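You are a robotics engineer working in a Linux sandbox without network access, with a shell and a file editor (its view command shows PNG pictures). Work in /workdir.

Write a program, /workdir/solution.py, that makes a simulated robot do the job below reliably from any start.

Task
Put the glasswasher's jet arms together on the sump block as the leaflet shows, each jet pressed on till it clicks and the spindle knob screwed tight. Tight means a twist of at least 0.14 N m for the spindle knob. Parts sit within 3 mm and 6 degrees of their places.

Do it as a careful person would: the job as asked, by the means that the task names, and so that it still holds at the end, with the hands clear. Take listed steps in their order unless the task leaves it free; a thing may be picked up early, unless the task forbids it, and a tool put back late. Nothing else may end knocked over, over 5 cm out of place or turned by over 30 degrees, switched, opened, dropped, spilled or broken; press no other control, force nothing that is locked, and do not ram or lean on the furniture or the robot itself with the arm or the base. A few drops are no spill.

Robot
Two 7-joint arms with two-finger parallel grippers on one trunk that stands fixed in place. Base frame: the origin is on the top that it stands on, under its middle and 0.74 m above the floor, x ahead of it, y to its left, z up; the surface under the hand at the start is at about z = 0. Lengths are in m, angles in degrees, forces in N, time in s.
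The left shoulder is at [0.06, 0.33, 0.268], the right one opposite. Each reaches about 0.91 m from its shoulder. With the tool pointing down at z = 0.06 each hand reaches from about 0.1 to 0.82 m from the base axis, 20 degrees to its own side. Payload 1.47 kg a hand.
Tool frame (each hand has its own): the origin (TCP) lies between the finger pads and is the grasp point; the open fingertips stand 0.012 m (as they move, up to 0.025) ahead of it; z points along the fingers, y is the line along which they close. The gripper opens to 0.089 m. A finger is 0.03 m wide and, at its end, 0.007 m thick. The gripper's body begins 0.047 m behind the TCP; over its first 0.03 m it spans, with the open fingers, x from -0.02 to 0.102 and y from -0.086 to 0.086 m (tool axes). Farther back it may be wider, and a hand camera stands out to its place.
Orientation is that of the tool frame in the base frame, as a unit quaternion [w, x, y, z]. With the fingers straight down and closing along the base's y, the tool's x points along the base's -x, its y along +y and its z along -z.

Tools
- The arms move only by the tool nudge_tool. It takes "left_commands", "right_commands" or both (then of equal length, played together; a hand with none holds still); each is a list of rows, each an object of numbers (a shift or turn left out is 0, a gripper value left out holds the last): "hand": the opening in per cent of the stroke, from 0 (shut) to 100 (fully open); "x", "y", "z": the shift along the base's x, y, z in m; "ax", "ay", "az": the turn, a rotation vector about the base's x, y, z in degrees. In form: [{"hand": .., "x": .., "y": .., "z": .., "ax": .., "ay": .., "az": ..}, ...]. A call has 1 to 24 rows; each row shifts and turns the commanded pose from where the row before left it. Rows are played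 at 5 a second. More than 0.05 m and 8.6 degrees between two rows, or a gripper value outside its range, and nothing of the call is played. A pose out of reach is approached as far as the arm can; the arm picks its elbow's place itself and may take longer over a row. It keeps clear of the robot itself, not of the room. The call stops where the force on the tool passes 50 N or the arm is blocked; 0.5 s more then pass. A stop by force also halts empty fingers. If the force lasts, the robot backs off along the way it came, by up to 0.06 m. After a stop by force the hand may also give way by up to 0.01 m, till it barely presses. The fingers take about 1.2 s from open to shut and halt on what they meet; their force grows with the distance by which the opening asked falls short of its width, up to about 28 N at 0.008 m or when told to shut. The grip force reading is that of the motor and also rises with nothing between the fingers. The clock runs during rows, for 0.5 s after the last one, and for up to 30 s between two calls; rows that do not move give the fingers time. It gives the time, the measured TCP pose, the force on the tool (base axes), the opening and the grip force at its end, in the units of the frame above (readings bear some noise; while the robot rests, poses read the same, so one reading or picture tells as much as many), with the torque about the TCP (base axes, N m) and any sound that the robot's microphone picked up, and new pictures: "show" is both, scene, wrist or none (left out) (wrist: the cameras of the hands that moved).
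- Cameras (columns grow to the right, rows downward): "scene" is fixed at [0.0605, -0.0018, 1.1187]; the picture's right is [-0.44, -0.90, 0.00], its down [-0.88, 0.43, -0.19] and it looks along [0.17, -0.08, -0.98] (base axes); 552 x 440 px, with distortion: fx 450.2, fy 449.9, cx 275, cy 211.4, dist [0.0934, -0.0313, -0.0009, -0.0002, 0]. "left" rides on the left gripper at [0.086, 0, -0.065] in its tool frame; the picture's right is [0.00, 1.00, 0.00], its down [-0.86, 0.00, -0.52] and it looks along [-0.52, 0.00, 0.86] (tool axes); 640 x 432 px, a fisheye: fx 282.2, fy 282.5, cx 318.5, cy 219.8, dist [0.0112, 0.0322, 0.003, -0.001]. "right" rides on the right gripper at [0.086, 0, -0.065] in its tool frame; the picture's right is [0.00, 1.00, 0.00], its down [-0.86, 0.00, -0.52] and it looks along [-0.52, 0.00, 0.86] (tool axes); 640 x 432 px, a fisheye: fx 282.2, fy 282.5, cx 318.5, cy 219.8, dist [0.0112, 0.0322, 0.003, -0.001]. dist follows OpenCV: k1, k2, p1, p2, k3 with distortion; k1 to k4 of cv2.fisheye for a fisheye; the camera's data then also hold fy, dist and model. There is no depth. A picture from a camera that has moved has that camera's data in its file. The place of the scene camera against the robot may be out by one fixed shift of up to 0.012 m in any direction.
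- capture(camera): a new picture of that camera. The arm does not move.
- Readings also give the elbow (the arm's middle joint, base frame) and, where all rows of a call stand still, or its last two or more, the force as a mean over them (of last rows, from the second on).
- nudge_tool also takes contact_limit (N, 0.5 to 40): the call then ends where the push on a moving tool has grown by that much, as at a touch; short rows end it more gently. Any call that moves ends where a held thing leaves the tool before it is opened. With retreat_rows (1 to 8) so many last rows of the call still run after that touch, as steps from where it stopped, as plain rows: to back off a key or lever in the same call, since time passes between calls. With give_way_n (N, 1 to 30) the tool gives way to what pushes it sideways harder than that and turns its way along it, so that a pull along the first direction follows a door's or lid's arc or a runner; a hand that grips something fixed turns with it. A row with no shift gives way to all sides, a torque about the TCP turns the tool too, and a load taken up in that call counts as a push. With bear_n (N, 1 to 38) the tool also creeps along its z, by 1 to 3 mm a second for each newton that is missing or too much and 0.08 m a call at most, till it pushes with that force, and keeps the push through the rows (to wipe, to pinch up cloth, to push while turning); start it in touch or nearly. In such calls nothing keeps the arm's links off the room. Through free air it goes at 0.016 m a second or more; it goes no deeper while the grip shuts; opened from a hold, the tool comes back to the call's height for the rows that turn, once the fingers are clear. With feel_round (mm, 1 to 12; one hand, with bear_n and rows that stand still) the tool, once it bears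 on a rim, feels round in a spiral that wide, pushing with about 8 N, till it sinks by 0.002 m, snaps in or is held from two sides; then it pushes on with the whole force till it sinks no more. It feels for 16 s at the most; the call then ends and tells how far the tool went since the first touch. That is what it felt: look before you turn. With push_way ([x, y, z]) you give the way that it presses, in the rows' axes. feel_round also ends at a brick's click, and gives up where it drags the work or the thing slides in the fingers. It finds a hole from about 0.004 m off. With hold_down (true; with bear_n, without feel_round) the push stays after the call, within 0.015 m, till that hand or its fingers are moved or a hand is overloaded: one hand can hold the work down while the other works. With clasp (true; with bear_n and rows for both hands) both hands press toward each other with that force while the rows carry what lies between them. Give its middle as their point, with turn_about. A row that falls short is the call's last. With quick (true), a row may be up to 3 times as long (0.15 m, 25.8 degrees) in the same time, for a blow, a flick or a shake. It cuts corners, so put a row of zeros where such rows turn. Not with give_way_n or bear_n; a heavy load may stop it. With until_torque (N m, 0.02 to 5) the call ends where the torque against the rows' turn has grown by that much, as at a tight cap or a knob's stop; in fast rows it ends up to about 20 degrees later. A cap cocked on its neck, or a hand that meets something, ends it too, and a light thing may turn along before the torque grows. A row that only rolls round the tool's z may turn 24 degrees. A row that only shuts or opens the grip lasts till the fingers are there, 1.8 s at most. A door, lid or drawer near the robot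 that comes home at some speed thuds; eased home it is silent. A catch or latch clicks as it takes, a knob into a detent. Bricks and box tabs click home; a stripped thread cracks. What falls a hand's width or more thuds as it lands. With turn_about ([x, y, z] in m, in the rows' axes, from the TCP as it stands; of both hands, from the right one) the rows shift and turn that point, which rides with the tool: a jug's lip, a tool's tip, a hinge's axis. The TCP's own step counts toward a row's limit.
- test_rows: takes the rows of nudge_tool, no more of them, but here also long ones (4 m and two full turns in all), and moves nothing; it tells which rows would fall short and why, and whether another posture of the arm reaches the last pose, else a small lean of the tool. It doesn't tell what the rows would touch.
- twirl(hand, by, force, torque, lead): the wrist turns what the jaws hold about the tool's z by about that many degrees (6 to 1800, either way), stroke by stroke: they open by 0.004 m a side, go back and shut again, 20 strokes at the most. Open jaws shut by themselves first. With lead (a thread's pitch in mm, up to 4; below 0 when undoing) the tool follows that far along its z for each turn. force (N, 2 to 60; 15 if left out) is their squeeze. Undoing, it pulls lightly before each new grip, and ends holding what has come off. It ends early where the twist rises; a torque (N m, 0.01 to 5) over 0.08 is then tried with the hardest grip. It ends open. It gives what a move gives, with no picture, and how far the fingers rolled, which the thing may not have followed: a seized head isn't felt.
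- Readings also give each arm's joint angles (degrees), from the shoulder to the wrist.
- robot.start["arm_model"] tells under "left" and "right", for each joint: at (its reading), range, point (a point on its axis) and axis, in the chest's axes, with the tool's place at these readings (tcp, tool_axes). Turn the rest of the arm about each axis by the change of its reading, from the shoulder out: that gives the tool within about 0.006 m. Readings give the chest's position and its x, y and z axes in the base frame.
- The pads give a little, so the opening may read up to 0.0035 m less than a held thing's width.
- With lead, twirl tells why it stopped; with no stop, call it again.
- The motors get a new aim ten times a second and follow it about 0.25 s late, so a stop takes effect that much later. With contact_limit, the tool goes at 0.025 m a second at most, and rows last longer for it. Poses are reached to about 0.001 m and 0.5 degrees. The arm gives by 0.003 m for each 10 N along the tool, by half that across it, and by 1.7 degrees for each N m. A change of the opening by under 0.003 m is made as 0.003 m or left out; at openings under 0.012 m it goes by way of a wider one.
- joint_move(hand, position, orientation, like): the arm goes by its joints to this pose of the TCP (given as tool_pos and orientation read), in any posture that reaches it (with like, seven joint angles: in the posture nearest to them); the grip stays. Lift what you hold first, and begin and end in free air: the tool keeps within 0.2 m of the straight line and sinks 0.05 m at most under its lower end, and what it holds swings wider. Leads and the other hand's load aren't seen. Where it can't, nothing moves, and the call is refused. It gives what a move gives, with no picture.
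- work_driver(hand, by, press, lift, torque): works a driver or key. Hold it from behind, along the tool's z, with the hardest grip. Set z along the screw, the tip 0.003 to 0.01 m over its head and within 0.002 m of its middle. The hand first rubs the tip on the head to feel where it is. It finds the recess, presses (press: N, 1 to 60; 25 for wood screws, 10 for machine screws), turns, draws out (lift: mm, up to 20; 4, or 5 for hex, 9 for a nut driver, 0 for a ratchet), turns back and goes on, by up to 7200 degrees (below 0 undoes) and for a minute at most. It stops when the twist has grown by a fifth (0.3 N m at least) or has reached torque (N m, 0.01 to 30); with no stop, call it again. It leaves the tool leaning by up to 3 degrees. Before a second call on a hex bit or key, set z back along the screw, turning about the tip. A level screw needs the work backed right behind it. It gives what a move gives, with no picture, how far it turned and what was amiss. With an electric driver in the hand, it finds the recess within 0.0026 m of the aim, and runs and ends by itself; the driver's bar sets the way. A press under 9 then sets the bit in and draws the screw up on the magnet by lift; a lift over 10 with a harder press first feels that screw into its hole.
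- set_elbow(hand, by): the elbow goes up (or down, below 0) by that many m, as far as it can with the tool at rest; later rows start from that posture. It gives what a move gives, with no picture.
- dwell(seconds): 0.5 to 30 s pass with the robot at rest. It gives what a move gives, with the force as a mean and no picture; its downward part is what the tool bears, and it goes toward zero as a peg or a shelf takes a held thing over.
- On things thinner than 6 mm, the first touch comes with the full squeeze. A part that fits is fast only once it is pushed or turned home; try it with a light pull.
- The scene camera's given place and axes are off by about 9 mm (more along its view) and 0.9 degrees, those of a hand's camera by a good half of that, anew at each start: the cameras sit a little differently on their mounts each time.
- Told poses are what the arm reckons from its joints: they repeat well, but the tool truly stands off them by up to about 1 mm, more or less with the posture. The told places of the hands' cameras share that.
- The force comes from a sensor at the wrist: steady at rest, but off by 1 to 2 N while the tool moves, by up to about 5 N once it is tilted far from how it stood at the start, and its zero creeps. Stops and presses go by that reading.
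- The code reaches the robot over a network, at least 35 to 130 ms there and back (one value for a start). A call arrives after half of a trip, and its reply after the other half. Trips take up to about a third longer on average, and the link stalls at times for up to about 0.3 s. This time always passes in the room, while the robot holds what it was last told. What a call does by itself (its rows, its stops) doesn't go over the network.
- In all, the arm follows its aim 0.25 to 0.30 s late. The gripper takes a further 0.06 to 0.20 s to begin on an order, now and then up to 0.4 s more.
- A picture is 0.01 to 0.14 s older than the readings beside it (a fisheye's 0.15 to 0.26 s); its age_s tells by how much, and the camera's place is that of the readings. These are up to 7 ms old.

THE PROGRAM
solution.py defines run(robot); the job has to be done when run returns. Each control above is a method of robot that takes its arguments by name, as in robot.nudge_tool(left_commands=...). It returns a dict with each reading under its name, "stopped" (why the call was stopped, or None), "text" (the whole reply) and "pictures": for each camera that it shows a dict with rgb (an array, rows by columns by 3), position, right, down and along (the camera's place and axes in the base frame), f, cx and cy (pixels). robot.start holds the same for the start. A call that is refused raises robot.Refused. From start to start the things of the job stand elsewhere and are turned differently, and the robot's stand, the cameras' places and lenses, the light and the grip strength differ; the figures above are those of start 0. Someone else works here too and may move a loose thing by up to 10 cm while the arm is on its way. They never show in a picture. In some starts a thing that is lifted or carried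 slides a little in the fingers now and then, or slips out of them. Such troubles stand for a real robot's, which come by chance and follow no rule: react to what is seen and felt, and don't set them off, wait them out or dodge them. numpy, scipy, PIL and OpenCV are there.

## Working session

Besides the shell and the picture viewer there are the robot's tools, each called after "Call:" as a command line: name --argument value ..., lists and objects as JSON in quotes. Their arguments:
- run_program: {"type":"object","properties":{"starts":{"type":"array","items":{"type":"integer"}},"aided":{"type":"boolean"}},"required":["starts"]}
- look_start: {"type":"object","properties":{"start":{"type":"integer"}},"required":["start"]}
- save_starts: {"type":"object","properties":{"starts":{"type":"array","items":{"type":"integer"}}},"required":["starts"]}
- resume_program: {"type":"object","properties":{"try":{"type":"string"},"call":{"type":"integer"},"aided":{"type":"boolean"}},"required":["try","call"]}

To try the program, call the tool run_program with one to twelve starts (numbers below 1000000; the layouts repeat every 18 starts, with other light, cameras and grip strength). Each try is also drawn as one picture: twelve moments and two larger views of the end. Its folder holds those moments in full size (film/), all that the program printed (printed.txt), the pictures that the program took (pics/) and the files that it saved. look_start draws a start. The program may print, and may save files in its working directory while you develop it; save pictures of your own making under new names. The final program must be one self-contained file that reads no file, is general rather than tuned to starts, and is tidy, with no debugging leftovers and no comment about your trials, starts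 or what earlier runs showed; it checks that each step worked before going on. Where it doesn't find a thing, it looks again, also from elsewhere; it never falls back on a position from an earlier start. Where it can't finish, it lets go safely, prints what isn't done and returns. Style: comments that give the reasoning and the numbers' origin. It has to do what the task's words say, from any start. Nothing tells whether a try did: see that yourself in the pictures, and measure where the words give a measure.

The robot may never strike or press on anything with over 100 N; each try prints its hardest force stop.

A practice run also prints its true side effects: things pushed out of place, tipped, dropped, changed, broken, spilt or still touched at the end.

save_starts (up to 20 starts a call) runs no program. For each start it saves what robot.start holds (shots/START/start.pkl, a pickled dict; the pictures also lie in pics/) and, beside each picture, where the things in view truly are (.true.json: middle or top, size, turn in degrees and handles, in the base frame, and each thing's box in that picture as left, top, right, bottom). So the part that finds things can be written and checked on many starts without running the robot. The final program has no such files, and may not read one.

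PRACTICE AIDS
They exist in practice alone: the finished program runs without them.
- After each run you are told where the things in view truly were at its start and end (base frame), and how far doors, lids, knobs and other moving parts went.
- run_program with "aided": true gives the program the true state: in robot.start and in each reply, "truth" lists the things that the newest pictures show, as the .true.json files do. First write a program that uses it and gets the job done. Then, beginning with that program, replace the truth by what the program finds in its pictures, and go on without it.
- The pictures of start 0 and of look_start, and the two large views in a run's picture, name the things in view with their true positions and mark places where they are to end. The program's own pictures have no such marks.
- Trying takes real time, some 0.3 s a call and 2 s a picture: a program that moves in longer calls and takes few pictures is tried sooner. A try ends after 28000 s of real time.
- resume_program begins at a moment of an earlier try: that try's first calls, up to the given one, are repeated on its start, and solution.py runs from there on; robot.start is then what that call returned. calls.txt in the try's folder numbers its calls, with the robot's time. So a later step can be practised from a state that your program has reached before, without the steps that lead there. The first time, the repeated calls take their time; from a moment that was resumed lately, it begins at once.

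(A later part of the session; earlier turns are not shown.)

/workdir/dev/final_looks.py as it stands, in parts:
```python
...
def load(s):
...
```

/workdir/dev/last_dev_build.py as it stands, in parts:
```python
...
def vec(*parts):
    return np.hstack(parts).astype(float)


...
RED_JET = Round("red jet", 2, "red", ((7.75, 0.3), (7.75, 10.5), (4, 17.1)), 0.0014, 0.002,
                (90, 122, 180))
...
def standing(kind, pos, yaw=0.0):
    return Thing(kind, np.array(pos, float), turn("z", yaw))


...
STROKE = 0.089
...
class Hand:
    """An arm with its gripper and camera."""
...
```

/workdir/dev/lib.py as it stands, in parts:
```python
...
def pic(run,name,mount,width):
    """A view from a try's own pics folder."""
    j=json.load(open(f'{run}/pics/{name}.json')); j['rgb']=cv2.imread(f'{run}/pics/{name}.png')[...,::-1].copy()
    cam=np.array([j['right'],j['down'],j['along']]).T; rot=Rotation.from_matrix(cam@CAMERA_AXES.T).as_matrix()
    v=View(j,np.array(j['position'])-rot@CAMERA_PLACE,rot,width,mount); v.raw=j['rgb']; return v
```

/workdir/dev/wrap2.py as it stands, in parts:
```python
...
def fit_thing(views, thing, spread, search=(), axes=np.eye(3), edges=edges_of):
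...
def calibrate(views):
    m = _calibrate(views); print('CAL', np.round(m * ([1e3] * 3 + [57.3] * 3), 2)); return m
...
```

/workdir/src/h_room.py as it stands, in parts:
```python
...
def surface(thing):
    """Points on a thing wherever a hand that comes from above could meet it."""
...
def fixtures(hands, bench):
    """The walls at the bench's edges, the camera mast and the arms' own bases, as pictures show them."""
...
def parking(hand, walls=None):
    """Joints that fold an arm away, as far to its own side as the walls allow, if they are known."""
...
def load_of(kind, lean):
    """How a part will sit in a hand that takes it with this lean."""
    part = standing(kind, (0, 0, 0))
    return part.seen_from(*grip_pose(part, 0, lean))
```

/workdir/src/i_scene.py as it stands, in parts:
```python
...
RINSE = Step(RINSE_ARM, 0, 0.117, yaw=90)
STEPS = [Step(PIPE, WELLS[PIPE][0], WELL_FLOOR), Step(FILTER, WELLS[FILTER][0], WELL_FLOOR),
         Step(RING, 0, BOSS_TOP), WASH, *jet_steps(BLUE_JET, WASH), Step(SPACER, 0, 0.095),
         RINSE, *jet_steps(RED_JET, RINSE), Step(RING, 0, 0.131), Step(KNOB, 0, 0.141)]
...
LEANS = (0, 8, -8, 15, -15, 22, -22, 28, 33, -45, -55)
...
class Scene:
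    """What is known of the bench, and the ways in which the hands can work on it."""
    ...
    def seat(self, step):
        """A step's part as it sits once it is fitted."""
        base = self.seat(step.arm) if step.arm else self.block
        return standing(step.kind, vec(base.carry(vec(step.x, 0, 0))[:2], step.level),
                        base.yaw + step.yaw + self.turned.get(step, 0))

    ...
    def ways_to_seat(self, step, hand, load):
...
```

```bash
cd /workdir; cat src/j_job.py
```

```text
# ------------------------------------------------------------------------------------- the job

# Where each hand looks from, 0.28 m up: x, y and the way its camera faces. Together they show all
# that the hands can reach. The second round looks past whatever hid a part from the first.
LOOKOUTS = (
    {"left": ((0.35, 0.25, 90), (0.45, 0.10, 0), (0.42, 0.22, 180), (0.30, 0.05, 180), (0.33, 0.05, -90)),
     "right": ((0.33, -0.45, -90), (0.42, -0.20, 0), (0.33, -0.30, 90), (0.30, -0.15, 180),
               (0.42, -0.42, 180))},
    {"left": ((0.40, 0.35, 135), (0.45, 0.28, 45), (0.20, 0.08, -135), (0.45, 0.00, -135)),
     "right": ((0.42, -0.40, -45), (0.20, -0.55, -135), (0.20, -0.08, 135), (0.45, -0.30, 135))})

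ATTEMPTS = 6


class Job:
    def __init__(self, robot):
        self.robot = robot
        self.hands = [Hand(robot, side) for side in ("left", "right")]
        self.scene = Scene(self.hands)

    # -- getting about

    def route(self, hand, posture, obstacles):
        """Postures that lead to this one clear of the obstacles, or None."""
        arm, obstacles = hand.arm, obstacles[obstacles[:, 2] > 0.1]
        boxes = np.vstack([gripper_boxes(hand.width)] + ([load_box(hand.load)] if hand.load else []))

        def room(joints):
            return min(clearance(obstacles, *arm.forward(joints)[:2], boxes),
                       arm_clearance(obstacles, arm, joints))

        def havens(joints):
            """Postures with the same roll in which the wrist has room: drawn in, or out in front."""
            return [[np.r_[joints[0], inner, joints[6]]], [np.r_[joints[0] / 2, joints[1:]]],
                    [np.r_[0, inner, joints[6]]]]

        inner = arm.solve(vec(arm.shoulder[:2] + (0.27, 0), 0.33), pointing_down(180))[1:6]
        start, least = hand.joints, min(0.02, room(hand.joints) - 0.002, room(posture) - 0.002)
        if room(posture) < 0.002:
            return None
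        detours = (a + b for a, b in product([[]] + havens(start), [[]] + havens(posture)))
        for vias in sorted(detours, key=len):
            legs = list(zip([start] + vias, vias + [posture]))
            if all(room(joints) >= least for a, b in legs for joints in np.linspace(a, b, 14)):
                # A swing has to keep near the straight line, so a long one is made in parts.
                return [joints for a, b in legs
                        for joints in np.linspace(a, b, 2 + int(abs(a[0] - b[0]) / 1.2))[1:]]
        return None

    def swing(self, hand, posture, obstacles):
        if np.abs(hand.joints - posture).max() < 0.02:
            return True
        route = [posture] if obstacles is None else self.route(hand, posture, obstacles)
        return route is not None and all(hand.swing(joints) for joints in route)

    def travel(self, hand, posture):
        """Parks the other arm and goes to a posture at travel height; tells whether it got there."""
        scene, idle = self.scene, self.scene.other(hand)
        # Before the first look nothing is known, but nothing on the bench is as high as the hands.
        if scene.fixed is None:
            return self.swing(idle, scene.parked[idle], None) and self.swing(hand, posture, None)
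        self.swing(idle, scene.parked[idle], scene.obstacles(idle))
        return self.swing(hand, posture, scene.obstacles(hand))

    def go_over(self, ways):
        """Travels to the first of the approaches that the robot accepts, and gives it."""
        refused = []
        for way in ways:
            # Where the robot has refused a pose, one within 5 cm and 25 degrees needs more room.
            if any(way.hand is other.hand and apart(way.pos, other.pos) < 0.05
                   and np.trace(way.rot.T @ other.rot) > 2.8 and way.room < other.room + 0.0008
                   for other in refused):
                continue
            if self.travel(way.hand, way.posture):
                if not way.hand.load:
                    way.hand.set_opening(way.opening)
                if way.hand.reaches((way.pos, way.rot)):
                    return way
            refused.append(way)
            if len(refused) == 8:
                break
        return None

    def rise(self, hand):
        """Draws a hand back along its own axis to travel height."""
        posture = posture_over(hand.arm, *hand.aim)
        if hand.pos[2] < TRAVEL_HEIGHTS[-1] - 0.005:
            top = hand.arm.forward(posture)[0] if posture is not None else vec(hand.pos[:2], 0.25)
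            hand.try_move(top)

    # -- looking

    def look_round(self, lookouts):
        """Pictures from the lookouts. The first round also calibrates each hand's camera."""
        views, first = [], self.scene.fixed is None
        for hand in self.hands:
            own = []
            for (x, y, yaw), opening in zip(lookouts[hand.side], (1, 0.55, 0.25, 1, 1)):
                posture = hand.arm.solve(vec(x, y, 0.28), pointing_down(yaw))
                if posture is not None and self.travel(hand, posture):
                    hand.set_opening(STROKE * (opening if first else 1))
                    own.append(hand.look())
            if first:
                hand.mount = calibrate(own)
                for view in own:
                    view.set_mount(hand.mount)
            views += own
        return views

    def survey(self):
        """Finds the block and all the loose parts, looking again from elsewhere if need be."""
        scene, views = self.scene, []
        for lookouts in LOOKOUTS:
            views += self.look_round(lookouts)
            found = scene.find_all(views)
            if found and not scene.missing():
                return
        if not found:
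            raise Trouble("the sump block or the leaflet is not to be seen")

    def check_load(self, hand, view):
        """Measures how the load sits between the fingers; gives the picture of what lies beyond."""
        held, axes = hand.held(), turn("z", yaw_of(hand.rot))
        turns = (0, 0, 0) if isinstance(held.kind, Round) else (0, 0.5, 2)
        seen, worth = fit_thing([view], held, (0.002, 0.0004, 0, *turns), axes=axes)
        slid, rival = fit_thing([view], held, (0.002, 0.0004, 0.002, *turns),
                                ((0, 0.005, 0.001), (2, 0.006, 0.001)), axes)
        # One picture tells the height too poorly to fit a part by, so one that has slid is taken anew.
        if rival > max(1.9 * worth, 0.4):
            hand.hold(slid)
            raise Trouble(f"the {held.kind.name} has slid in the fingers")
        if max(worth, rival) < 0.3:
            raise Trouble(f"the {held.kind.name} sits askew in the fingers")
        hand.hold(seen)
        return view.past([seen])

    def measure_block(self, view, edges=edges_of, span=0.006):
        turns = 1 if edges is edges_of else 0
        return fit_thing([view.past(view.screens + self.scene.fitted())], self.scene.block,
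                         (0.002, 0.002, 0, 0, 0, turns), span and ((0, span, 0.001), (1, span, 0.001)),
                         edges=edges)

    def measure_arm(self, step, view, swing):
        """Measures how a mounted arm is turned, which it does freely; gives the arm as it stands."""
        scene, seat = self.scene, self.scene.seat(step)
        arm, worth = fit_thing([view.past(view.screens + scene.fitted(step))], seat,
                               (0.001, 0.002, 0, 0, 0, 3), axes=seat.rot,
                               search=((1, 0.003, 0.001), (5, swing, swing / 12)))
        if worth < 0.3:
            raise Trouble(f"the {step.kind.name} is not where it was")
        scene.turned[step] += wrap(arm.yaw - seat.yaw)
        return arm

    def measure_turn(self, step, view):
        """Measures how far an arm with all its jets has turned off its place on the block."""
        scene, search = self.scene, ((0, 0.003, 0.001), (1, 0.003, 0.001))
        yaw = self.measure_arm(step, view, 15).yaw
        # The outermost jets tell that to 0.2 degrees, three times better than the arm's bright edges.
        outermost = [scene.seat(jet) for jet in STEPS if jet.arm is step][-2:]
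        jets, worths = zip(*(fit_thing([view], jet, (0.002, 0.002, 0, 0, 0, 0), search) for jet in outermost))
        if min(worths) > 0.5:
            yaw = bearing(jets[0].pos - jets[1].pos)
        self.check_block(view)
        scene.turned[step] = wrap(yaw - scene.block.yaw - step.yaw, 180)
        return scene.turned[step]

    def check_block(self, view):
        """Makes sure from travel height that the block still stands where it stood."""
        block, worth = self.measure_block(view, span=0)
        if worth < 0.2:
            raise Trouble("the block is not where it was")
        self.scene.note_yaw(block.yaw)

    def shows_seated(self, view, step):
        turns = 0 if isinstance(step.kind, Round) else 2
        return fit_thing([view.past(self.scene.fitted())], self.scene.seat(step),
                         (0.001, 0.001, 0.001, 0, 0, turns), ((0, 0.003, 0.001), (1, 0.003, 0.001)))[1] > 0.3

    # -- taking and leaving

    def pick(self, part, way):
        """Takes a part, unless a close look calls for a new plan; tells whether it did."""
        hand, kind = way.hand, part.kind
        grip = 0 if part.fallen else kind.grip
        hand.move(way.back(LOOKING_HEIGHT - grip), way.rot)
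        seen = find_again(hand.look(), part)
        if not seen:
            raise Trouble(f"the {kind.name} is not where it was")
        same = seen.rot[:, 2] @ part.rot[:, 2] > math.cos(math.radians(15))
        spin = turn("z", wrap(seen.yaw - part.yaw, 180 if isinstance(kind, JetArm) else 360))
        way.pos, way.rot = seen.pos + spin @ (way.pos - part.pos), spin @ way.rot
        part.pos, part.rot = seen.pos, seen.rot
        hand.lean = round(lean_of(way.rot))
        if not same or not hand.reaches((way.pos, way.rot)):
            if same:
                self.scene.barred.add((part, hand, hand.lean))
            self.rise(hand)
            return False
        if not part.fallen:
            part.rot = turn("z", yaw_of(way.rot))       # its x is taken to run along the camera's view
        rise = surface(part)[:, 2].max() - part.floor + 0.005 - grip
        # A rolled hand has to slide in along its fingers, since one of them goes under the part.
        hand.move(way.pos - rise * way.rot[:, 2] if abs(way.rot[2, 1]) > 0.1 else way.back(rise), way.rot)
        hand.straddle(way.pos, way.rot, kind)
        hand.set_opening(0)
        # The pads give, so a held thing reads up to 3.5 mm narrower; a fallen one may also turn.
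        width = girth(part, hand.pos, hand.rot)
        if not (width / 3 if part.fallen else width - 0.005) < hand.width < width + 0.003:
            hand.set_opening(max(way.opening, hand.width + 0.006))
            raise Trouble(f"the fingers did not close on the {kind.name} as they should")
        self.scene.loose.remove(part)
        hand.hold(part)
        hand.load.pos[1] -= hand.load.middle[1]     # the jaws centre it
        self.rise(hand)
        return True

    def let_go(self, hand):
        part, hand.load = hand.held(), None
        hand.set_opening(hand.width + 0.011)
        return part

    def set_down(self, hand, lean, holds):
        """Leaves the load where one of the `holds` can take it, or else where this hand can."""
        way = self.go_over(way for takers in (holds, [(hand, 0)]) if takers
                           for way in self.scene.ways_to_set_down(hand, lean, takers))
        if not way:
            raise Trouble(f"there is no free place for the {hand.load.kind.name}")
        # A load that has slid may hang lower than it is thought to.
        hand.move(way.back(0.025), way.rot)
        hand.move(way.pos + 0.018 * UP)
        hand.lower(0.020, 3, step=0.002)
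        part = settled(self.let_go(hand))
        self.scene.loose.append(part)
        self.scene.stopovers.append(part.pos)
        self.rise(hand)

    def follow(self, plans, holds):
        """Follows the first plan that the robot accepts; gives the hand if that keeps the part."""
        for part, ways, landing in plans:
            way = self.go_over(ways)
            if way:
                if self.pick(part, way) and landing is not None:
                    self.set_down(way.hand, landing, holds)
                return way.hand if way.hand.load else None
        raise Trouble("no hand can take the part")

    def fetch(self, step):
        """Takes a part for this step in such a way that it can be fitted; gives the hand."""
        holds = self.scene.holds_for(step)
        if not holds or not self.scene.parts(step.kind):
            raise Trouble(f"no {step.kind.name} is to be seen" if holds else "no hand reaches the seat")
        # A part that has landed upside down has to be turned three times.
        for _ in range(8):
            hand = self.follow(self.scene.plans_to_fetch(step, holds), holds)
            if hand:
                return hand
        raise Trouble(f"the {step.kind.name} does not come to stand where a hand can take it")

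    # -- fitting

    def pose_for(self, hand, step, pos, yaw=None):
        """The tool's pose with the load's foot at a place, tilted as its step needs it."""
        tilt = self.scene.tilt(step)
        yaw = bearing(tilt.T @ hand.held().rot[:, 0]) if yaw is None else yaw
        return tool_pose(hand.load, pos, yaw, tilt)

    def bring(self, hand, step, pos, yaw=None):
        hand.move(*self.pose_for(hand, step, pos, yaw))

    def bring_near(self, hand, step, pos, offsets):
        """Takes the load off a place by the first offset, ahead and to the left, that has room."""
        obstacles, boxes = self.scene.obstacles(hand), gripper_boxes(hand.width)
        for offset in offsets:
            pose = self.pose_for(hand, step, pos + turn("z", yaw_of(hand.rot)) @ vec(offset, 0))
            if clearance(obstacles, *pose, boxes) > 0.005 and hand.reaches(pose):
                return hand.move(*pose)
        return self.bring(hand, step, pos)

    def sink(self, hand, level):
        """Lowers the load till its foot is on `level`, feeling for the way where it catches."""
        start = hand.pos
        for _ in range(4):
            hand.lower(hand.held().pos[2] - level + 0.001, 4)
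            if hand.held().pos[2] > level + 0.003:
                hand.play([{}] * 3, bear_n=10, feel_round=3, push_way=[0, 0, -1])
            # The hole is never that far from where it was seen: the load has slipped off instead.
            if apart(hand.pos, start) > 0.006:
                break
            if hand.held().pos[2] < level + 0.003:
                return
        raise Trouble(f"the {hand.load.kind.name} does not go in")

    def put_in_well(self, hand, step):
        scene = self.scene
        self.check_block(self.check_load(hand, hand.look()))
        self.bring(hand, step, vec(scene.seat(step).pos[:2], step.entry + 0.02))
        block, worth = self.measure_block(self.check_load(hand, hand.look()))
        if worth > 0.25:
            scene.block = block
        self.bring(hand, step, vec(scene.seat(step).pos[:2], step.entry + 0.005))
        self.sink(hand, step.level)

    def slip_on_spindle(self, hand, step):
        scene, is_arm = self.scene, isinstance(step.kind, JetArm)
        # The load would hide the spindle, so it is first held ahead of it or, if long, beside it.
        self.bring_near(hand, step, vec(scene.block.pos[:2], step.entry + 0.02),
                        [(0.02, 0)] * (not is_arm) + [(0.02, 0.035), (0.02, -0.035)])
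        block, worth = self.measure_block(self.check_load(hand, hand.look()), spindle_edges, 0.004)
        if worth < 0.4:
            raise Trouble("the spindle is not where it was")
        scene.block, yaw = block, hand.held().yaw
        if is_arm:
            yaw += wrap(scene.seat(step).yaw - yaw, 180)
        self.bring(hand, step, vec(block.pos[:2], step.entry + 0.005), yaw)
        self.sink(hand, step.release)
        # The part has half a millimetre of play, so it tells the spindle's place better than a look.
        scene.block.pos = hand.held().pos * (1, 1, 0)

    def tighten(self, step):
        """Screws the knob down from the start of its thread."""
        scene = self.scene
        way = self.go_over(scene.ways_to_twirl(step))
        if not way:
            raise Trouble("no hand reaches the spindle knob")
        hand, halfway = way.hand, (step.level + step.release) / 2
        hand.move(way.back(0.06), way.rot)
        view = hand.look()
        if fit_thing([view], standing(KNOB, vec(scene.block.pos[:2], halfway)),
                     (0.001, 0.001, 0.003, 0, 0, 0), ((2, 0.007, 0.001),))[1] < 0.35:
            scene.done.remove(step)
            raise Trouble("the spindle knob is not on the spindle")
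        # The block stands loose, and feeling for the spindle may have turned it by a degree or two.
        # So that the arms are squared to it as it is now, all the looks before this count as one.
        scene.yaws = [scene.block.yaw]
        scene.note_yaw(self.measure_block(view, span=0)[0].yaw)
        hand.move(way.back(0.02))
        for _ in range(6):
            # From 4 mm lower the pads hold the knob however far down it is, and in one call they
            # do not follow it down as far as the slip ring.
            hand.straddle(way.pos - 0.004 * UP, hand.aim[1], KNOB)
            # The job asks for 0.14 N m, and the wrist's reading is good to about 0.04. The thread
            # is M8, with 1.25 mm a turn, and takes about six turns.
            if hand.twirl(KNOB, torque=0.24, lead=1.25):
                break
        else:
            raise Trouble("the spindle knob does not get tight")
        # A jammed thread feels tight as well, so a touch on its top has to show that it is down.
        hand.move(way.back(0.022))
        hand.set_opening(0)
        hand.lower(0.02, 3, step=0.002)
        if hand.pos[2] - tip_lead(0) - KNOB.height > halfway:
            raise Trouble("the spindle knob has jammed on its thread")
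        self.rise(hand)

    def find_nipple(self, hand, step):
        """Looks at the nipple from close by; gives the place where the jet's foot belongs."""
        scene = self.scene
        # Held over its neighbours and a little ahead, the jet hides nothing of the nipple.
        self.bring_near(hand, step, scene.seat(step).pos + 0.024 * UP, [(0.012, 0)])
        view = self.check_load(hand, hand.look())
        arm = align_by_nipple(view, self.measure_arm(step.arm, view, 3), step.x)
        near, worth = fit_thing([view.past(view.screens + scene.fitted(step.arm) + [scene.spindle()])], arm,
                                (0.0005, 0.001, 0, 0, 0, 0), axes=arm.rot,
                                edges=lambda thing, view: nipple_edges(thing, step.x, view))
        return (near if worth > 0.35 else arm).carry(vec(step.x, 0, arm.kind.height))

    def has_tipped(self, hand):
        """Whether a push has turned the load between the pads. Its tilt is seen to about 2 degrees."""
        held = hand.held()
        seen = fit_thing([hand.look()], held, (0.002, 0.0004, 0, 0, 8, 0), ((0, 0.004, 0.001), (4, 20, 4)),
                         turn("z", yaw_of(hand.rot)))[0]
        if seen.rot[:, 2] @ held.rot[:, 2] > math.cos(math.radians(8)):
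            return False
        hand.hold(seen)
        return True

    def press_on(self, hand, step):
        """Puts a jet over its nipple and presses as hard as the grip bears."""
        view = self.check_load(hand, hand.look())
        self.check_block(view)
        self.measure_arm(step.arm, view, 15)
        # Across the arm a picture is exact; along it, it may miss by as much as the socket allows.
        for along in (0, 0.0015, -0.0015):
            foot = self.find_nipple(hand, step) + along * self.scene.seat(step).rot[:, 0]
            self.bring(hand, step, foot + 0.020 * UP)
            self.bring(hand, step, foot + 0.009 * UP)
            depth = hand.held().pos[2] - step.release
            # At about 24 N the jet would slide between the pads.
            snapped, sunk = hand.press_home(depth + 0.002, 16)
            if snapped:
                self.scene.clicked.append(step)
                return
            # Over the nipple it ends within 2 mm of its seat and on top of it 5 mm or more, unless
            # it has tipped off the nipple's rim.
            tipped = self.has_tipped(hand)
            if abs(depth - sunk) < 0.003 and not tipped:
                return
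            hand.move(vec(hand.aim[0][:2], hand.aim[0][2] + sunk + 0.011))
            if tipped:
                raise Trouble(f"the {step.kind.name} has tipped in the fingers")
        raise Trouble(f"the {step.kind.name} does not go over its nipple")

    def tamp(self, step):
        """Presses a jet that sits on its nipple home with the shut fingertips."""
        scene = self.scene
        way = self.go_over(scene.ways_to_tamp(step))
        if not way:
            raise Trouble(f"no hand reaches the {step.kind.name}")
        hand, planned = way.hand, scene.seat(step)
        self.measure_arm(step.arm, hand.look(), 15)
        over = way.pos + (step.level - step.release + 0.008) * UP
        for _ in range(3):
            hand.move(over + 0.02 * UP + scene.seat(step).pos - planned.pos, way.rot)
            view = hand.look()
            jet, worth = fit_thing([view], scene.seat(step), (0.002, 0.002, 0.001, 0, 0, 0),
                                   ((0, 0.004, 0.001), (1, 0.004, 0.001)))
            # A bare nipple and the arm's end have much the same edges as a jet, but not its colour.
            if worth < 0.35 or not has_colour(view, jet):
                scene.done.remove(step)
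                raise Trouble(f"the {step.kind.name} has come off its nipple")
            hand.set_opening(0)
            hand.move(over + (jet.pos - planned.pos) * (1, 1, 0))
            # Clicks take up to about 30 N, and at 45 N the robot counts its arm as blocked.
            if hand.press_home(step.level - step.release + 0.010, 38)[0]:
                scene.clicked.append(step)
                return self.rise(hand)
            hand.move(hand.aim[0] + 0.025 * UP)
            hand.set_opening(way.opening)
        raise Trouble(f"the {step.kind.name} does not click")

    def clear_ahead(self, step):
        """Before an arm goes on, moves the parts that it would hang over."""
        for part in self.scene.in_the_way(step) if isinstance(step.kind, JetArm) else ():
            holds = self.scene.holds_for([later for later in STEPS if later.kind is part.kind][-1])
            for _ in range(3):
                if holds and part in self.scene.loose:
                    self.follow(self.scene.plans_to_shift(part), holds)

    def put_on(self, hand, step):
        way = self.go_over(self.scene.ways_to_seat(step, hand, hand.load))
        if not way:
            raise HeldUp(f"the {step.kind.name} cannot be brought to its seat")
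        if step.arm:
            self.press_on(hand, step)
        elif step.kind in WELLS:
            self.put_in_well(hand, step)
        else:
            self.slip_on_spindle(hand, step)

    def place(self, step):
        scene = self.scene
        self.clear_ahead(step)
        hand = self.fetch(step)
        try:
            self.put_on(hand, step)
        except HeldUp:
            scene.barred.add((step, hand, hand.lean))
            raise
        self.let_go(hand)
        hand.try_move(hand.aim[0] + 0.06 * way_out(hand.rot))
        # What counts for a jet is its click, and the knob is looked at when it is tightened.
        seated = step.arm or step.kind is KNOB or self.shows_seated(hand.look(), step)
        self.rise(hand)
        if not (seated or self.shows_seated(hand.look(), step)):
            raise Trouble(f"the {step.kind.name} has not stayed on its seat")
        scene.done.append(step)

    def fit(self, step):
        if step not in self.scene.done:
            self.place(step)
        if step.kind is KNOB:
            self.tighten(step)
        elif step.arm and step not in self.scene.clicked:
            self.tamp(step)

    def square(self, step):
        """Turns a mounted arm back to its place by closing the fingers on one end."""
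        scene = self.scene
        # The outermost jets are 3 mm off their places once the arm is 1.4 degrees off its own.
        for allowed in (0.5, 0.7, 0.9, 1.1, 1.3):
            way = self.go_over(scene.ways_to_straddle(step))
            if not way:
                raise Trouble(f"no hand reaches the {step.kind.name}")
            hand = way.hand
            off = self.measure_turn(step, hand.look())
            if abs(off) < allowed:
                return
            hand.move(way.back(0.04), way.rot)
            arm = self.measure_arm(step, hand.look(), 3)
            arm.rot = turn("z", -off) @ arm.rot
            pos = way.pos - arm.local(way.pos)[1] * arm.rot[:, 1]
            hand.move(pos + 0.035 * UP)
            if hand.try_move(pos, contact_limit=4):
                hand.set_opening(0)
                hand.set_opening(way.opening)
                scene.turned[step] -= off
            self.rise(hand)
        raise Trouble(f"the {step.kind.name} does not stay in its place")

    # -- the whole

    def free_hands(self):
        for hand in self.hands:
            self.rise(hand)
            if hand.load:
                self.set_down(hand, hand.lean, [])

    def insist(self, action, step):
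        """Tries a step again after trouble, each time with empty hands and a fresh look round."""
        self.scene.stopovers = []
        for attempt in range(ATTEMPTS):
            try:
                if attempt or not self.scene.block:
                    self.free_hands()
                    self.survey()
                action(step)
                return True
            except (Trouble, self.robot.Refused) as trouble:
                print(f"Trouble: {trouble}.")
        return False

    def retire(self):
        """Leaves both hands empty and folded away."""
        try:
            self.free_hands()
        except Trouble as trouble:
            print(f"Trouble: {trouble}.")
        for hand in self.hands if self.scene.block else ():
            self.swing(hand, self.scene.parked[hand], self.scene.obstacles(hand))

    def carry_out(self):
        tasks = [(self.fit, step) for step in STEPS] + [(self.square, WASH), (self.square, RINSE)]
        while tasks and self.insist(*tasks[0]):
            del tasks[0]
        self.retire()
        left = ", ".join(f"{action.__name__} the {step.kind.name}" for action, step in tasks)
        print(f"Not done: {left}." if tasks else "The jet arms are put together.")


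def run(robot):
    Job(robot).carry_out()
```

```bash
cd /workdir; cat > dev/t_hold.py <<'EOF'
exec(open('dev/lib.py').read())
class R: pass
import glob
print(sorted(glob.glob('shots/*'))[:40])
def scene_for(s,bp,yaw=-90,turned=0,upto=None):
    r=R(); r.start=pickle.load(open(f'shots/{s}/start.pkl','rb'))
    hands=[Hand(r,h) for h in ('left','right')]
    sc=Scene(hands); sc.block=standing('block',[*bp,0],yaw); sc.leaflet=standing('leaflet',[0.47,-0.32,0],0)
    sc.fixed=np.vstack([fixtures(hands,(0.72,-0.74,0.64)),surface(sc.leaflet)])
    sc.parked={h:parking(h,sc.fixed) for h in hands}
    sc.done=STEPS[:upto]; sc.turned[RINSE]=turned
    return sc
if __name__=='__main__':
    k=[i for i,s in enumerate(STEPS) if s.kind is RED_JET][1]
    for bp in ((0.275,-0.318),(0.273,-0.319),(0.277,-0.317)):
        for turned in (-3,0,1,3):
            sc=scene_for(13,bp,turned=turned,upto=k); step=STEPS[k]
            out=[]
            for lean in LEANS[:9]:
                for h in sc.hands:
                    ws=list(sc.ways_to_seat(step,h,load_of(step.kind,lean)))
                    if ws: out.append('%s%d:%d/%.1f'%(h.side[0],lean,len(ws),1e3*max(w.room for w in ws)))
            print(bp,turned,np.round(sc.seat(step).pos,3),out)
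EOF
python3 dev/t_hold.py; tail -75 runs/073_start229/calls.txt | cut -c1-200 | head -20; cat runs/062_start193/printed.txt
```

```text
['shots/0', 'shots/1', 'shots/10', 'shots/11', 'shots/12', 'shots/13', 'shots/14', 'shots/15', 'shots/16', 'shots/17', 'shots/2', 'shots/3', 'shots/4', 'shots/5', 'shots/6', 'shots/7', 'shots/8', 'shots/9']
(0.275, -0.318) -3 [ 0.175 -0.313  0.131] ['r22:2/3.7', 'r28:11/12.0', 'r33:12/12.0']
(0.275, -0.318) 0 [ 0.175 -0.318  0.131] ['r22:2/2.7', 'r28:10/12.0', 'r33:12/12.0']
(0.275, -0.318) 1 [ 0.175 -0.32   0.131] ['r22:2/2.3', 'r28:10/12.0', 'r33:12/12.0']
(0.275, -0.318) 3 [ 0.175 -0.323  0.131] ['r22:1/2.5', 'r28:11/12.0', 'r33:11/12.0']
(0.273, -0.319) -3 [ 0.173 -0.314  0.131] ['r28:10/12.0', 'r33:11/12.0']
(0.273, -0.319) 0 [ 0.173 -0.319  0.131] ['r28:10/12.0', 'r33:11/12.0']
(0.273, -0.319) 1 [ 0.173 -0.321  0.131] ['r28:10/12.0', 'r33:11/12.0']
(0.273, -0.319) 3 [ 0.173 -0.324  0.131] ['r28:11/12.0', 'r33:11/12.0']
(0.277, -0.317) -3 [ 0.177 -0.312  0.131] ['r22:4/5.8', 'r28:11/12.0', 'r33:12/12.0']
(0.277, -0.317) 0 [ 0.177 -0.317  0.131] ['r22:3/4.9', 'r28:11/12.0', 'r33:12/12.0']
(0.277, -0.317) 1 [ 0.177 -0.319  0.131] ['r22:2/4.4', 'r28:10/12.0', 'r33:12/12.0']
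(0.277, -0.317) 3 [ 0.177 -0.322  0.131] ['r22:3/4.5', 'r28:11/12.0', 'r33:11/12.0']
677 836.2 s nudge_tool
678 837.1 s nudge_tool
679 837.2 s capture
680 839.5 s joint_move
681 840.4 s nudge_tool
682 841.3 s nudge_tool
683 841.4 s capture
684 845.5 s joint_move
685 846.4 s nudge_tool
686 847.2 s nudge_tool
687 847.4 s capture
688 848.9 s joint_move
689 849.7 s nudge_tool
690 850.6 s nudge_tool
691 850.7 s capture
692 853.3 s joint_move
693 854.1 s nudge_tool
694 855.0 s nudge_tool
695 855.1 s capture
696 858.6 s joint_move
Trouble: the overflow pipe has slid in the fingers.
Trouble: the fingers did not close on the blue jet as they should.
Trouble: the rinse arm sits askew in the fingers.
Trouble: the spindle knob has slid in the fingers.
The jet arms are put together.
```

View /workdir/runs/073_start224/film.png

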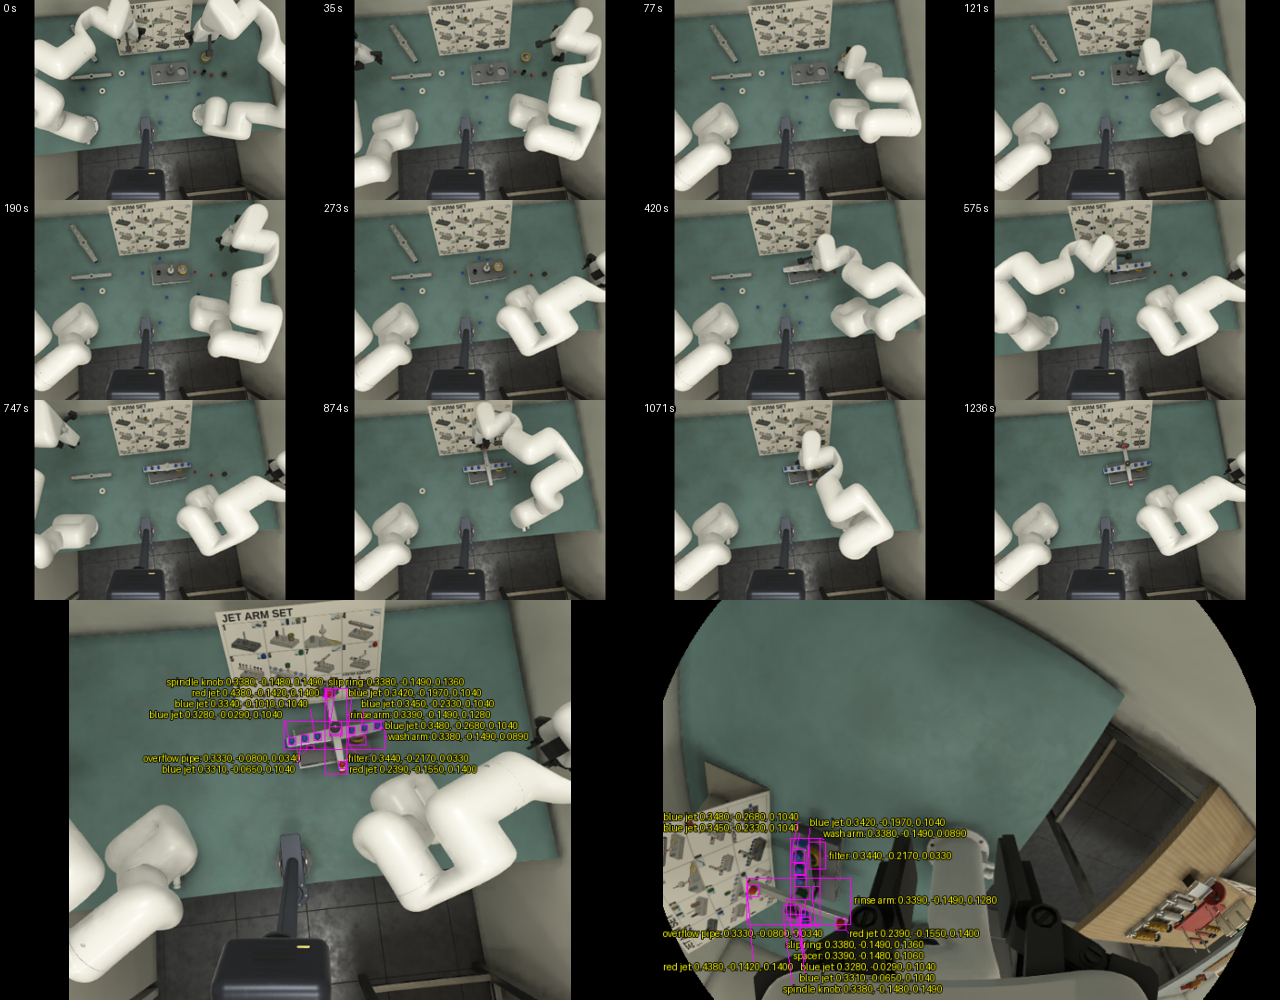

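```bash
cd /workdir; cat dev/block_track.py; ls runs/073_start224/pics | wc -l; ls runs/073_start224/pics | head; cat dev/case.sh dev/build.sh; cat src/g_hand.py
```

```text
# Fits the block in every hand picture of a plain-build try.
import sys,os
exec(open('/workdir/dev/lib.py').read())
run=sys.argv[1]; x0,y0=float(sys.argv[2]),float(sys.argv[3]); yaw0=float(sys.argv[4]) if len(sys.argv)>4 else -90
names=sorted(os.path.basename(f)[:-4] for f in glob.glob(run+'/pics/*.png') if 'scene' not in f and not os.path.basename(f).startswith('000'))
mounts={}
for h in ('left','right'):
    first=[n for n in names if n.endswith(h)][:4]
    vs=[pic(run,n,np.zeros(6),STROKE*o) for n,o in zip(first,(1,.55,.25,1))]
    mounts[h]=calibrate(vs)
for n in names:
    h=n.split('_')[1]
    v=pic(run,n,mounts[h],0.04)
    b=standing("block",vec(x0,y0,0),yaw0)
    if np.linalg.norm(v.pos[:2]-b.pos[:2])>0.2: continue
    t,w=fit_thing([v],b,(0.003,0.003,0,0,0,2),((0,0.006,0.001),(5,3,0.5)))
    if w>0.35: print(n,'dx %.1f dy %.1f dyaw %.2f w %.2f'%((t.pos[0]-x0)*1e3,(t.pos[1]-y0)*1e3,wrap(t.yaw-yaw0),w))
206
000_left.json
000_left.png
000_right.json
000_right.png
000_scene.json
000_scene.png
006_left.json
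006_left.png
011_left.json
011_left.png
#!/bin/bash
cd /workdir; python dev/blob.py $1 $2 | tail -1; echo "WHICH='${2:4:1}'" >> dev/_blob.py; dev/build.sh dev/_blob.py dev/x14.py dev/wrap.py dev/wrap2.py
#!/bin/bash
# build.sh [extra dev files]: concatenates the sources (and dev files) into solution.py
cd /workdir; cat src/*.py "$@" > solution.py; python -m py_compile solution.py && wc -l solution.py
# ------------------------------------------------------------------------------------- hands

class Kinematics:
    """One arm's joints, from the model that the robot gives at the start."""

    def __init__(self, start, side):
        model = start["arm_model"][side]
        axes, origin = np.array(start["chest axes"], float).T, np.array(start["chest position"])
        self.at = np.radians(model["at"])
        # Near the end of the wrist's roll, or with the wrist straight, the arm swings its elbow.
        limits = np.array(model["range"]) + np.outer([4, 4, 4, 3, 4, 4, 18], (1, -1))
        limits[[2, 4]], limits[5, 0] = ((-30, 30), (-100, 100)), 15
        self.low, self.high = np.radians(limits).T
        self.points = np.array(model["point"]) @ axes.T + origin
        self.axes = unit(np.array(model["axis"]) @ axes.T)
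        self.tcp = axes @ model["tcp"] + origin
        self.tool = Rotation.from_matrix(axes @ np.array(model["tool_axes"]).T).as_matrix()
        self.shoulder = self.points[1]

    def forward(self, joints):
        """The tool's place and axes, and each joint's point and axis."""
        rot, shift, points, axes = np.eye(3), np.zeros(3), [], []
        turns = Rotation.from_rotvec(self.axes * (joints - self.at)[:, None]).as_matrix()
        for point, axis, turned in zip(self.points, self.axes, turns):
            points.append(rot @ point + shift)
            axes.append(rot @ axis)
            rot = rot @ turned
            shift = points[-1] - rot @ point
        return rot @ self.tcp + shift, rot @ self.tool, np.array(points), np.array(axes)

    def drift(self, joints):
        """How far the tool is pushed sideways for each mm that a push from below lifts it.

        It is the joints that give. Taken as equal springs they overstate the drift by about half.
        """
        tcp, _, points, axes = self.forward(joints)
        slopes = np.cross(axes, tcp - points)
        give = slopes.T @ slopes[:, 2]
        return 0.65 * vec(give[:2], 0) / give[2]

    def solve(self, pos, rot):
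        """Joint angles for a pose, with the elbow above the arm as its own control likes it."""
        joints = np.radians([0.0, -20, 0, 130, 0, 65, 0])
        swing = bearing(pos - self.shoulder) - bearing(self.forward(joints)[0] - self.shoulder)
        joints[0] = math.radians(wrap(swing)) * np.sign(self.axes[0, 2])
        _, tool, _, axes = self.forward(joints)
        joints[6] = np.clip(Rotation.from_matrix(rot @ tool.T).as_rotvec() @ axes[6], -3, 3)
        ease = vec(1, 1, 0.3, 1, 1, 1, 1)       # the third joint is the one that swings the elbow
        for _ in range(30):
            tcp, tool, points, axes = self.forward(joints)
            miss = np.r_[pos - tcp, 0.2 * Rotation.from_matrix(rot @ tool.T).as_rotvec()]
            if np.linalg.norm(miss) < 2e-4:
                return joints if (joints > self.low).all() and (joints < self.high).all() else None
            slopes = np.vstack([np.cross(axes, tcp - points).T, 0.2 * axes.T]) * ease
            step = ease * (slopes.T @ np.linalg.solve(slopes @ slopes.T + 1e-4 * np.eye(6), miss))
            joints = joints + step * min(1, 0.3 / np.abs(step).max())
        return None


class Hand:
    """An arm with its gripper and camera."""

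    def __init__(self, robot, side):
        self.robot, self.side = robot, side
        self.arm = Kinematics(robot.start, side)
        self.mount = np.zeros(6)
        self.load = None        # what it holds, as a Thing in the tool frame
        self.lean = 0           # the lean with which it took that
        self.girth = 0.0        # the opening at which it holds that
        self.heard = ""
        self.note(robot.start)
        self.aim = self.pos, self.rot       # the commanded pose, to which rows are added

    def note(self, reply):
        self.reply = reply
        self.pos = np.array(reply[self.side + "_tool_pos"])
        w, x, y, z = reply[self.side + "_orientation"]
        self.rot = Rotation.from_quat([x, y, z, w]).as_matrix()
        self.width = reply[self.side + "_width"]
        self.force = np.array(reply[self.side + "_contact_force"])
        self.joints = np.radians(reply[self.side + "_joint angles"])
        self.heard += str(reply.get("heard", ""))
        return reply

    def check_grip(self):
        if self.load and self.width < self.girth - 0.003:
            name, self.girth = self.load.kind.name, self.width
            # On a thing the grip reads 20 N or more; fingers that are still closing read next to none.
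            if self.width > 0.003 and self.reply[self.side + "_grasp_force"] > 10:
                raise Trouble(f"the {name} has slid in the fingers")
            self.load = None
            raise Trouble(f"the {name} is no longer between the fingers")

    def play(self, rows, **options):
        """Plays rows; tells whether they ran to their end."""
        for first in range(0, len(rows), 24):
            commands = {self.side + "_commands": rows[first:first + 24]}
            reply = self.note(self.robot.nudge_tool(**commands, **options))
            stopped = reply["stopped"] or "out of reach" in reply["text"]
            if stopped or "bear_n" in options:
                self.aim = self.pos, self.rot
            self.check_grip()
            if stopped:
                return False
        return True

    def rows(self, *poses, step=0.04):
        """Rows in straight lines through the poses, within the limits of 0.05 m and 8.6 degrees."""
        rows, here = [], self.aim
        for pos, rot in poses:
            shift = pos - here[0]
            spin = Rotation.from_matrix(rot @ here[1].T).as_rotvec(degrees=True)
            count = math.ceil(max(np.linalg.norm(shift) / step, np.linalg.norm(spin) / 8, 1e-6))
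            rows += [dict(zip(("x", "y", "z", "ax", "ay", "az"),
                              (vec(shift, spin) / count).tolist()))] * count
            here = pos, rot
        return rows

    def reaches(self, *poses):
        """Whether the robot itself would follow straight lines through the poses."""
        rows = self.rows(*poses)[:24]
        return "fall short" not in self.robot.test_rows(**{self.side + "_commands": rows})["text"]

    def try_move(self, pos, rot=None, step=0.04, **options):
        pose = pos, self.aim[1] if rot is None else rot
        rows = self.rows(pose, step=step)
        self.aim = pose
        return self.play(rows, **options)

    def move(self, pos, rot=None):
        if not self.try_move(pos, rot) and np.linalg.norm(self.pos - pos) > 0.003:
            raise HeldUp(f"the {self.side} hand was held up on its way")

    def straddle(self, pos, rot, kind):
        """Goes down with a finger on either side of a part."""
        if not self.try_move(pos, rot, contact_limit=5) and self.pos[2] > pos[2] + 0.002:
            raise Trouble(f"the fingers met something beside the {kind.name}")

    def lower(self, depth, force, step=0.04):
        """Goes straight down by `depth`, or till it meets that force."""
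        return self.try_move(self.aim[0] - depth * UP, step=step, contact_limit=force)

    def press_home(self, depth, force):
        """Goes down by up to `depth` and presses till something snaps, or with that force.

        Gives whether it snapped, and how far under its first height it ended.
        """
        self.play([{}])
        top, idle, self.heard = self.pos[2], self.force[2], ""
        self.lower(depth, 3, step=0.0015)
        # Left to itself the arm would drift outward as it gives and drag the work along. So it
        # goes in steps of 3 mm, about 4 N each, and aims as far inward as it is made to drift.
        start, drift = self.aim[0], self.arm.drift(self.joints)
        for push in np.arange(0.003, 0.04, 0.003):
            aim = start - push * UP
            if ("snap" in self.heard or self.force[2] - idle > force or top - self.pos[2] > depth + 0.005
                    or not self.try_move(aim - drift * (self.pos[2] - aim[2] - 0.001))):
                break
        # The arm is wound up like a spring, and would jump down if the fingers opened now.
        bottom = self.pos[2]
        self.try_move(vec(start[:2], bottom + 0.002))
        return "snap" in self.heard, top - bottom

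    def twirl(self, kind, torque, lead):
        """Screws on the part between the fingers for a minute; tells whether it got that tight."""
        reply = self.note(self.robot.twirl(hand=self.side, by=1800, force=20, torque=torque, lead=lead))
        self.aim = self.pos, self.rot
        # The fingers end a little wider than what they have turned.
        if self.width < 2 * kind.radius:
            raise Trouble(f"the {kind.name} is not between the fingers")
        return "torque asked" in str(reply["stopped"])

    def set_opening(self, width):
        self.play([{"hand": float(np.clip(100 * width / STROKE, 0, 100))}])

    def swing(self, joints):
        """Goes to a posture by the joints; tells whether it got there."""
        pos, rot = self.arm.forward(joints)[:2]
        x, y, z, w = Rotation.from_matrix(rot).as_quat().tolist()
        try:
            stopped = self.note(self.robot.joint_move(
                hand=self.side, position=pos.tolist(), orientation=[w, x, y, z],
                like=np.degrees(joints).tolist()))["stopped"]
        except self.robot.Refused:
            return False
        self.aim = (self.pos, self.rot) if stopped else (pos, rot)
        self.check_grip()
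        return not stopped

    def look(self):
        # A still row first, since the fisheye's picture is up to 0.26 s old.
        self.play([{}])
        picture = self.robot.capture(camera=self.side)["pictures"][self.side]
        return View(picture, self.pos, self.rot, self.width, self.mount)

    def held(self):
        """Its load in the base frame."""
        return Thing(self.load.kind, self.pos + self.rot @ self.load.pos, self.rot @ self.load.rot)

    def hold(self, thing):
        self.load, self.girth = thing.seen_from(self.pos, self.rot), self.width
```

```bash
cd /workdir; cat > dev/block_track2.py <<'EOF'
import sys,os
exec(open('/workdir/dev/lib.py').read())
run=sys.argv[1]; guesses=eval(sys.argv[2])
names=sorted(os.path.basename(f)[:-4] for f in glob.glob(run+'/pics/*.png') if 'scene' not in f and not os.path.basename(f).startswith('000'))
calls={int(l.split()[0]):l.split()[1] for l in open(run+'/calls.txt')}
mounts={}
for h in ('left','right'):
    first=[n for n in names if n.endswith(h)][:4]
    vs=[pic(run,n,np.zeros(6),STROKE*o) for n,o in zip(first,(1,.55,.25,1))]
    mounts[h]=calibrate(vs)
for n in names[:int(sys.argv[3])]:
    h=n.split('_')[1]
    v=pic(run,n,mounts[h],0.04)
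    res=[]
    for g in guesses:
        b=standing("block",vec(g[0],g[1],0),g[2])
        if np.linalg.norm(v.pos[:2]-b.pos[:2])>0.25: continue
        res.append(fit_thing([v],b,(0.003,0.003,0,0,0,2),((0,0.006,0.001),(1,0.006,0.001),(5,3,0.5))))
    if not res: continue
    t,w=max(res,key=lambda r:r[1])
    print(n,calls.get(int(n[:3])),'x %.4f y %.4f yaw %.1f w %.2f'%(*t.pos[:2],t.yaw,w))
EOF
python3 dev/block_track2.py runs/073_start224 "[(0.325,-0.168,-90),(0.338,-0.149,-85)]" 70
```

```text
021_left 27.2 x 0.3265 y -0.1673 yaw -90.1 w 0.75
032_right 47.5 x 0.3250 y -0.1680 yaw -90.0 w 0.00
037_right 53.7 x 0.3247 y -0.1739 yaw -90.0 w 0.65
042_right 68.4 x 0.3293 y -0.1665 yaw -90.5 w 0.56
056_right 85.7 x 0.3261 y -0.1678 yaw -89.8 w 0.57
067_right 105.6 x 0.3264 y -0.1700 yaw -90.1 w 0.43
070_right 108.2 x 0.3249 y -0.1680 yaw -90.5 w 0.31
078_right 118.6 x 0.3252 y -0.1682 yaw -90.4 w 0.32
097_right 144.5 x 0.3269 y -0.1628 yaw -89.6 w 0.58
101_right 148.3 x 0.3252 y -0.1678 yaw -90.0 w 0.18
109_right 157.1 x 0.3254 y -0.1678 yaw -89.9 w 0.22
129_right 203.5 x 0.3258 y -0.1664 yaw -91.1 w 0.41
138_right 217.2 x 0.3247 y -0.1676 yaw -91.0 w 0.47
153_left 236.5 x 0.3237 y -0.1677 yaw -90.0 w 0.67
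177_left 280.1 x 0.3395 y -0.1482 yaw -85.9 w 0.62
188_right 294.2 x 0.3250 y -0.1680 yaw -90.0 w 0.00
193_right 305.6 x 0.3376 y -0.1540 yaw -85.3 w 0.54
197_right 309.2 x 0.3393 y -0.1481 yaw -85.7 w 0.37
210_left 327.3 x 0.3375 y -0.1489 yaw -85.7 w 0.46
230_left 360.1 x 0.3375 y -0.1486 yaw -85.7 w 0.44
241_right 375.0 x 0.3378 y -0.1477 yaw -83.9 w 0.37
275_left 415.2 x 0.3380 y -0.1489 yaw -85.3 w 0.30
282_left 422.1 x 0.3375 y -0.1488 yaw -85.9 w 0.40
292_right 432.4 x 0.3393 y -0.1468 yaw -85.4 w 0.50
302_right 441.0 x 0.3373 y -0.1430 yaw -84.7 w 0.36
306_right 445.7 x 0.3376 y -0.1474 yaw -85.6 w 0.43
335_right 476.5 x 0.3385 y -0.1494 yaw -85.8 w 0.32
339_right 480.3 x 0.3384 y -0.1491 yaw -85.3 w 0.21
351_right 491.1 x 0.3374 y -0.1493 yaw -85.9 w 0.21
359_right 499.8 x 0.3380 y -0.1486 yaw -86.4 w 0.28
362_right 502.4 x 0.3381 y -0.1494 yaw -85.5 w 0.23
380_right 521.8 x 0.3250 y -0.1680 yaw -90.0 w 0.00
390_right 532.9 x 0.3381 y -0.1533 yaw -84.8 w 0.51
395_right 542.2 x 0.3380 y -0.1501 yaw -85.8 w 0.33
406_right 553.5 x 0.3389 y -0.1497 yaw -86.3 w 0.32
414_right 561.6 x 0.3377 y -0.1492 yaw -84.1 w 0.30
417_right 564.2 x 0.3380 y -0.1489 yaw -85.5 w 0.35
439_left 583.9 x 0.3369 y -0.1472 yaw -85.7 w 0.59
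449_left 596.6 x 0.3380 y -0.1493 yaw -85.3 w 0.41
453_left 599.4 x 0.3379 y -0.1487 yaw -85.6 w 0.47
464_left 610.3 x 0.3376 y -0.1487 yaw -85.7 w 0.43
471_left 618.7 x 0.3378 y -0.1496 yaw -85.2 w 0.42
474_left 621.2 x 0.3378 y -0.1489 yaw -85.7 w 0.45
504_left 657.2 x 0.3379 y -0.1501 yaw -85.6 w 0.40
508_left 660.0 x 0.3373 y -0.1491 yaw -86.0 w 0.32
521_left 682.2 x 0.3376 y -0.1488 yaw -85.8 w 0.33
532_right 695.3 x 0.3375 y -0.1506 yaw -83.8 w 0.39
536_right 699.3 x 0.3383 y -0.1500 yaw -86.1 w 0.31
583_right 754.9 x 0.3374 y -0.1475 yaw -86.9 w 0.26
587_right 757.9 x 0.3326 y -0.1451 yaw -86.1 w 0.33
599_right 779.0 x 0.3313 y -0.1651 yaw -88.2 w 0.30
610_left 791.2 x 0.3380 y -0.1492 yaw -85.9 w 0.45
613_left 793.5 x 0.3375 y -0.1496 yaw -85.6 w 0.27
```

```bash
cd /workdir; sed -n 138,200p runs/073_start224/calls.txt | cut -c1-250; ls runs/073_start224/pics | grep png | sed -n 18,36p | tr '\n' ' '; ls runs/073_start224/film
```

```text
138 217.2 s capture
139 219.6 s joint_move
140 220.4 s nudge_tool
141 221.3 s nudge_tool
142 221.4 s capture
143 225.5 s joint_move
144 226.3 s nudge_tool
145 227.2 s nudge_tool
146 227.3 s capture
147 229.6 s joint_move
148 231.2 s nudge_tool
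149 232.1 s nudge_tool
150 232.2 s capture
151 234.8 s joint_move
152 235.6 s nudge_tool
153 236.5 s nudge_tool
154 236.6 s capture
155 238.9 s joint_move
156 241.1 s joint_move
157 244.2 s joint_move
158 245.8 s nudge_tool
159 246.6 s nudge_tool
160 246.7 s capture
161 251.7 s joint_move
162 252.5 s nudge_tool
163 253.4 s nudge_tool
164 253.5 s capture
165 255.5 s joint_move
166 256.4 s nudge_tool
167 257.2 s nudge_tool
168 257.3 s capture
169 259.3 s joint_move
170 260.2 s nudge_tool
171 261.0 s nudge_tool
172 261.1 s capture
173 273.1 s joint_move
174 274.8 s joint_move
175 277.3 s joint_move
176 280.0 s nudge_tool
177 280.1 s test_rows
178 281.7 s nudge_tool
179 282.6 s nudge_tool
180 282.6 s capture
181 282.9 s test_rows
182 284.0 s nudge_tool
183 285.4 s nudge_tool
184 286.9 s nudge_tool
185 289.7 s nudge_tool
186 291.5 s joint_move
187 291.6 s test_rows
188 294.2 s nudge_tool
189 295.1 s nudge_tool
190 297.9 s nudge_tool
191 299.2 s nudge_tool
192 301.2 s nudge_tool
193 305.6 s joint_move
194 306.6 s nudge_tool
195 306.7 s test_rows
196 308.4 s nudge_tool
197 309.2 s nudge_tool
198 309.3 s capture
199 310.9 s nudge_tool
200 314.5 s joint_move
097_right.png 101_right.png 109_right.png 117_right.png 129_right.png 138_right.png 153_left.png 164_left.png 168_left.png 173_left.png 177_left.png 181_left.png 188_right.png 193_right.png 197_right.png 201_right.png 210_left.png 230_left.png 241_right.png 00_0s.png
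01_35s.png
02_77s.png
03_121s.png
04_190s.png
05_273s.png
06_420s.png
07_575s.png
08_747s.png
09_874s.png
10_1071s.png
11_1236s.png
```

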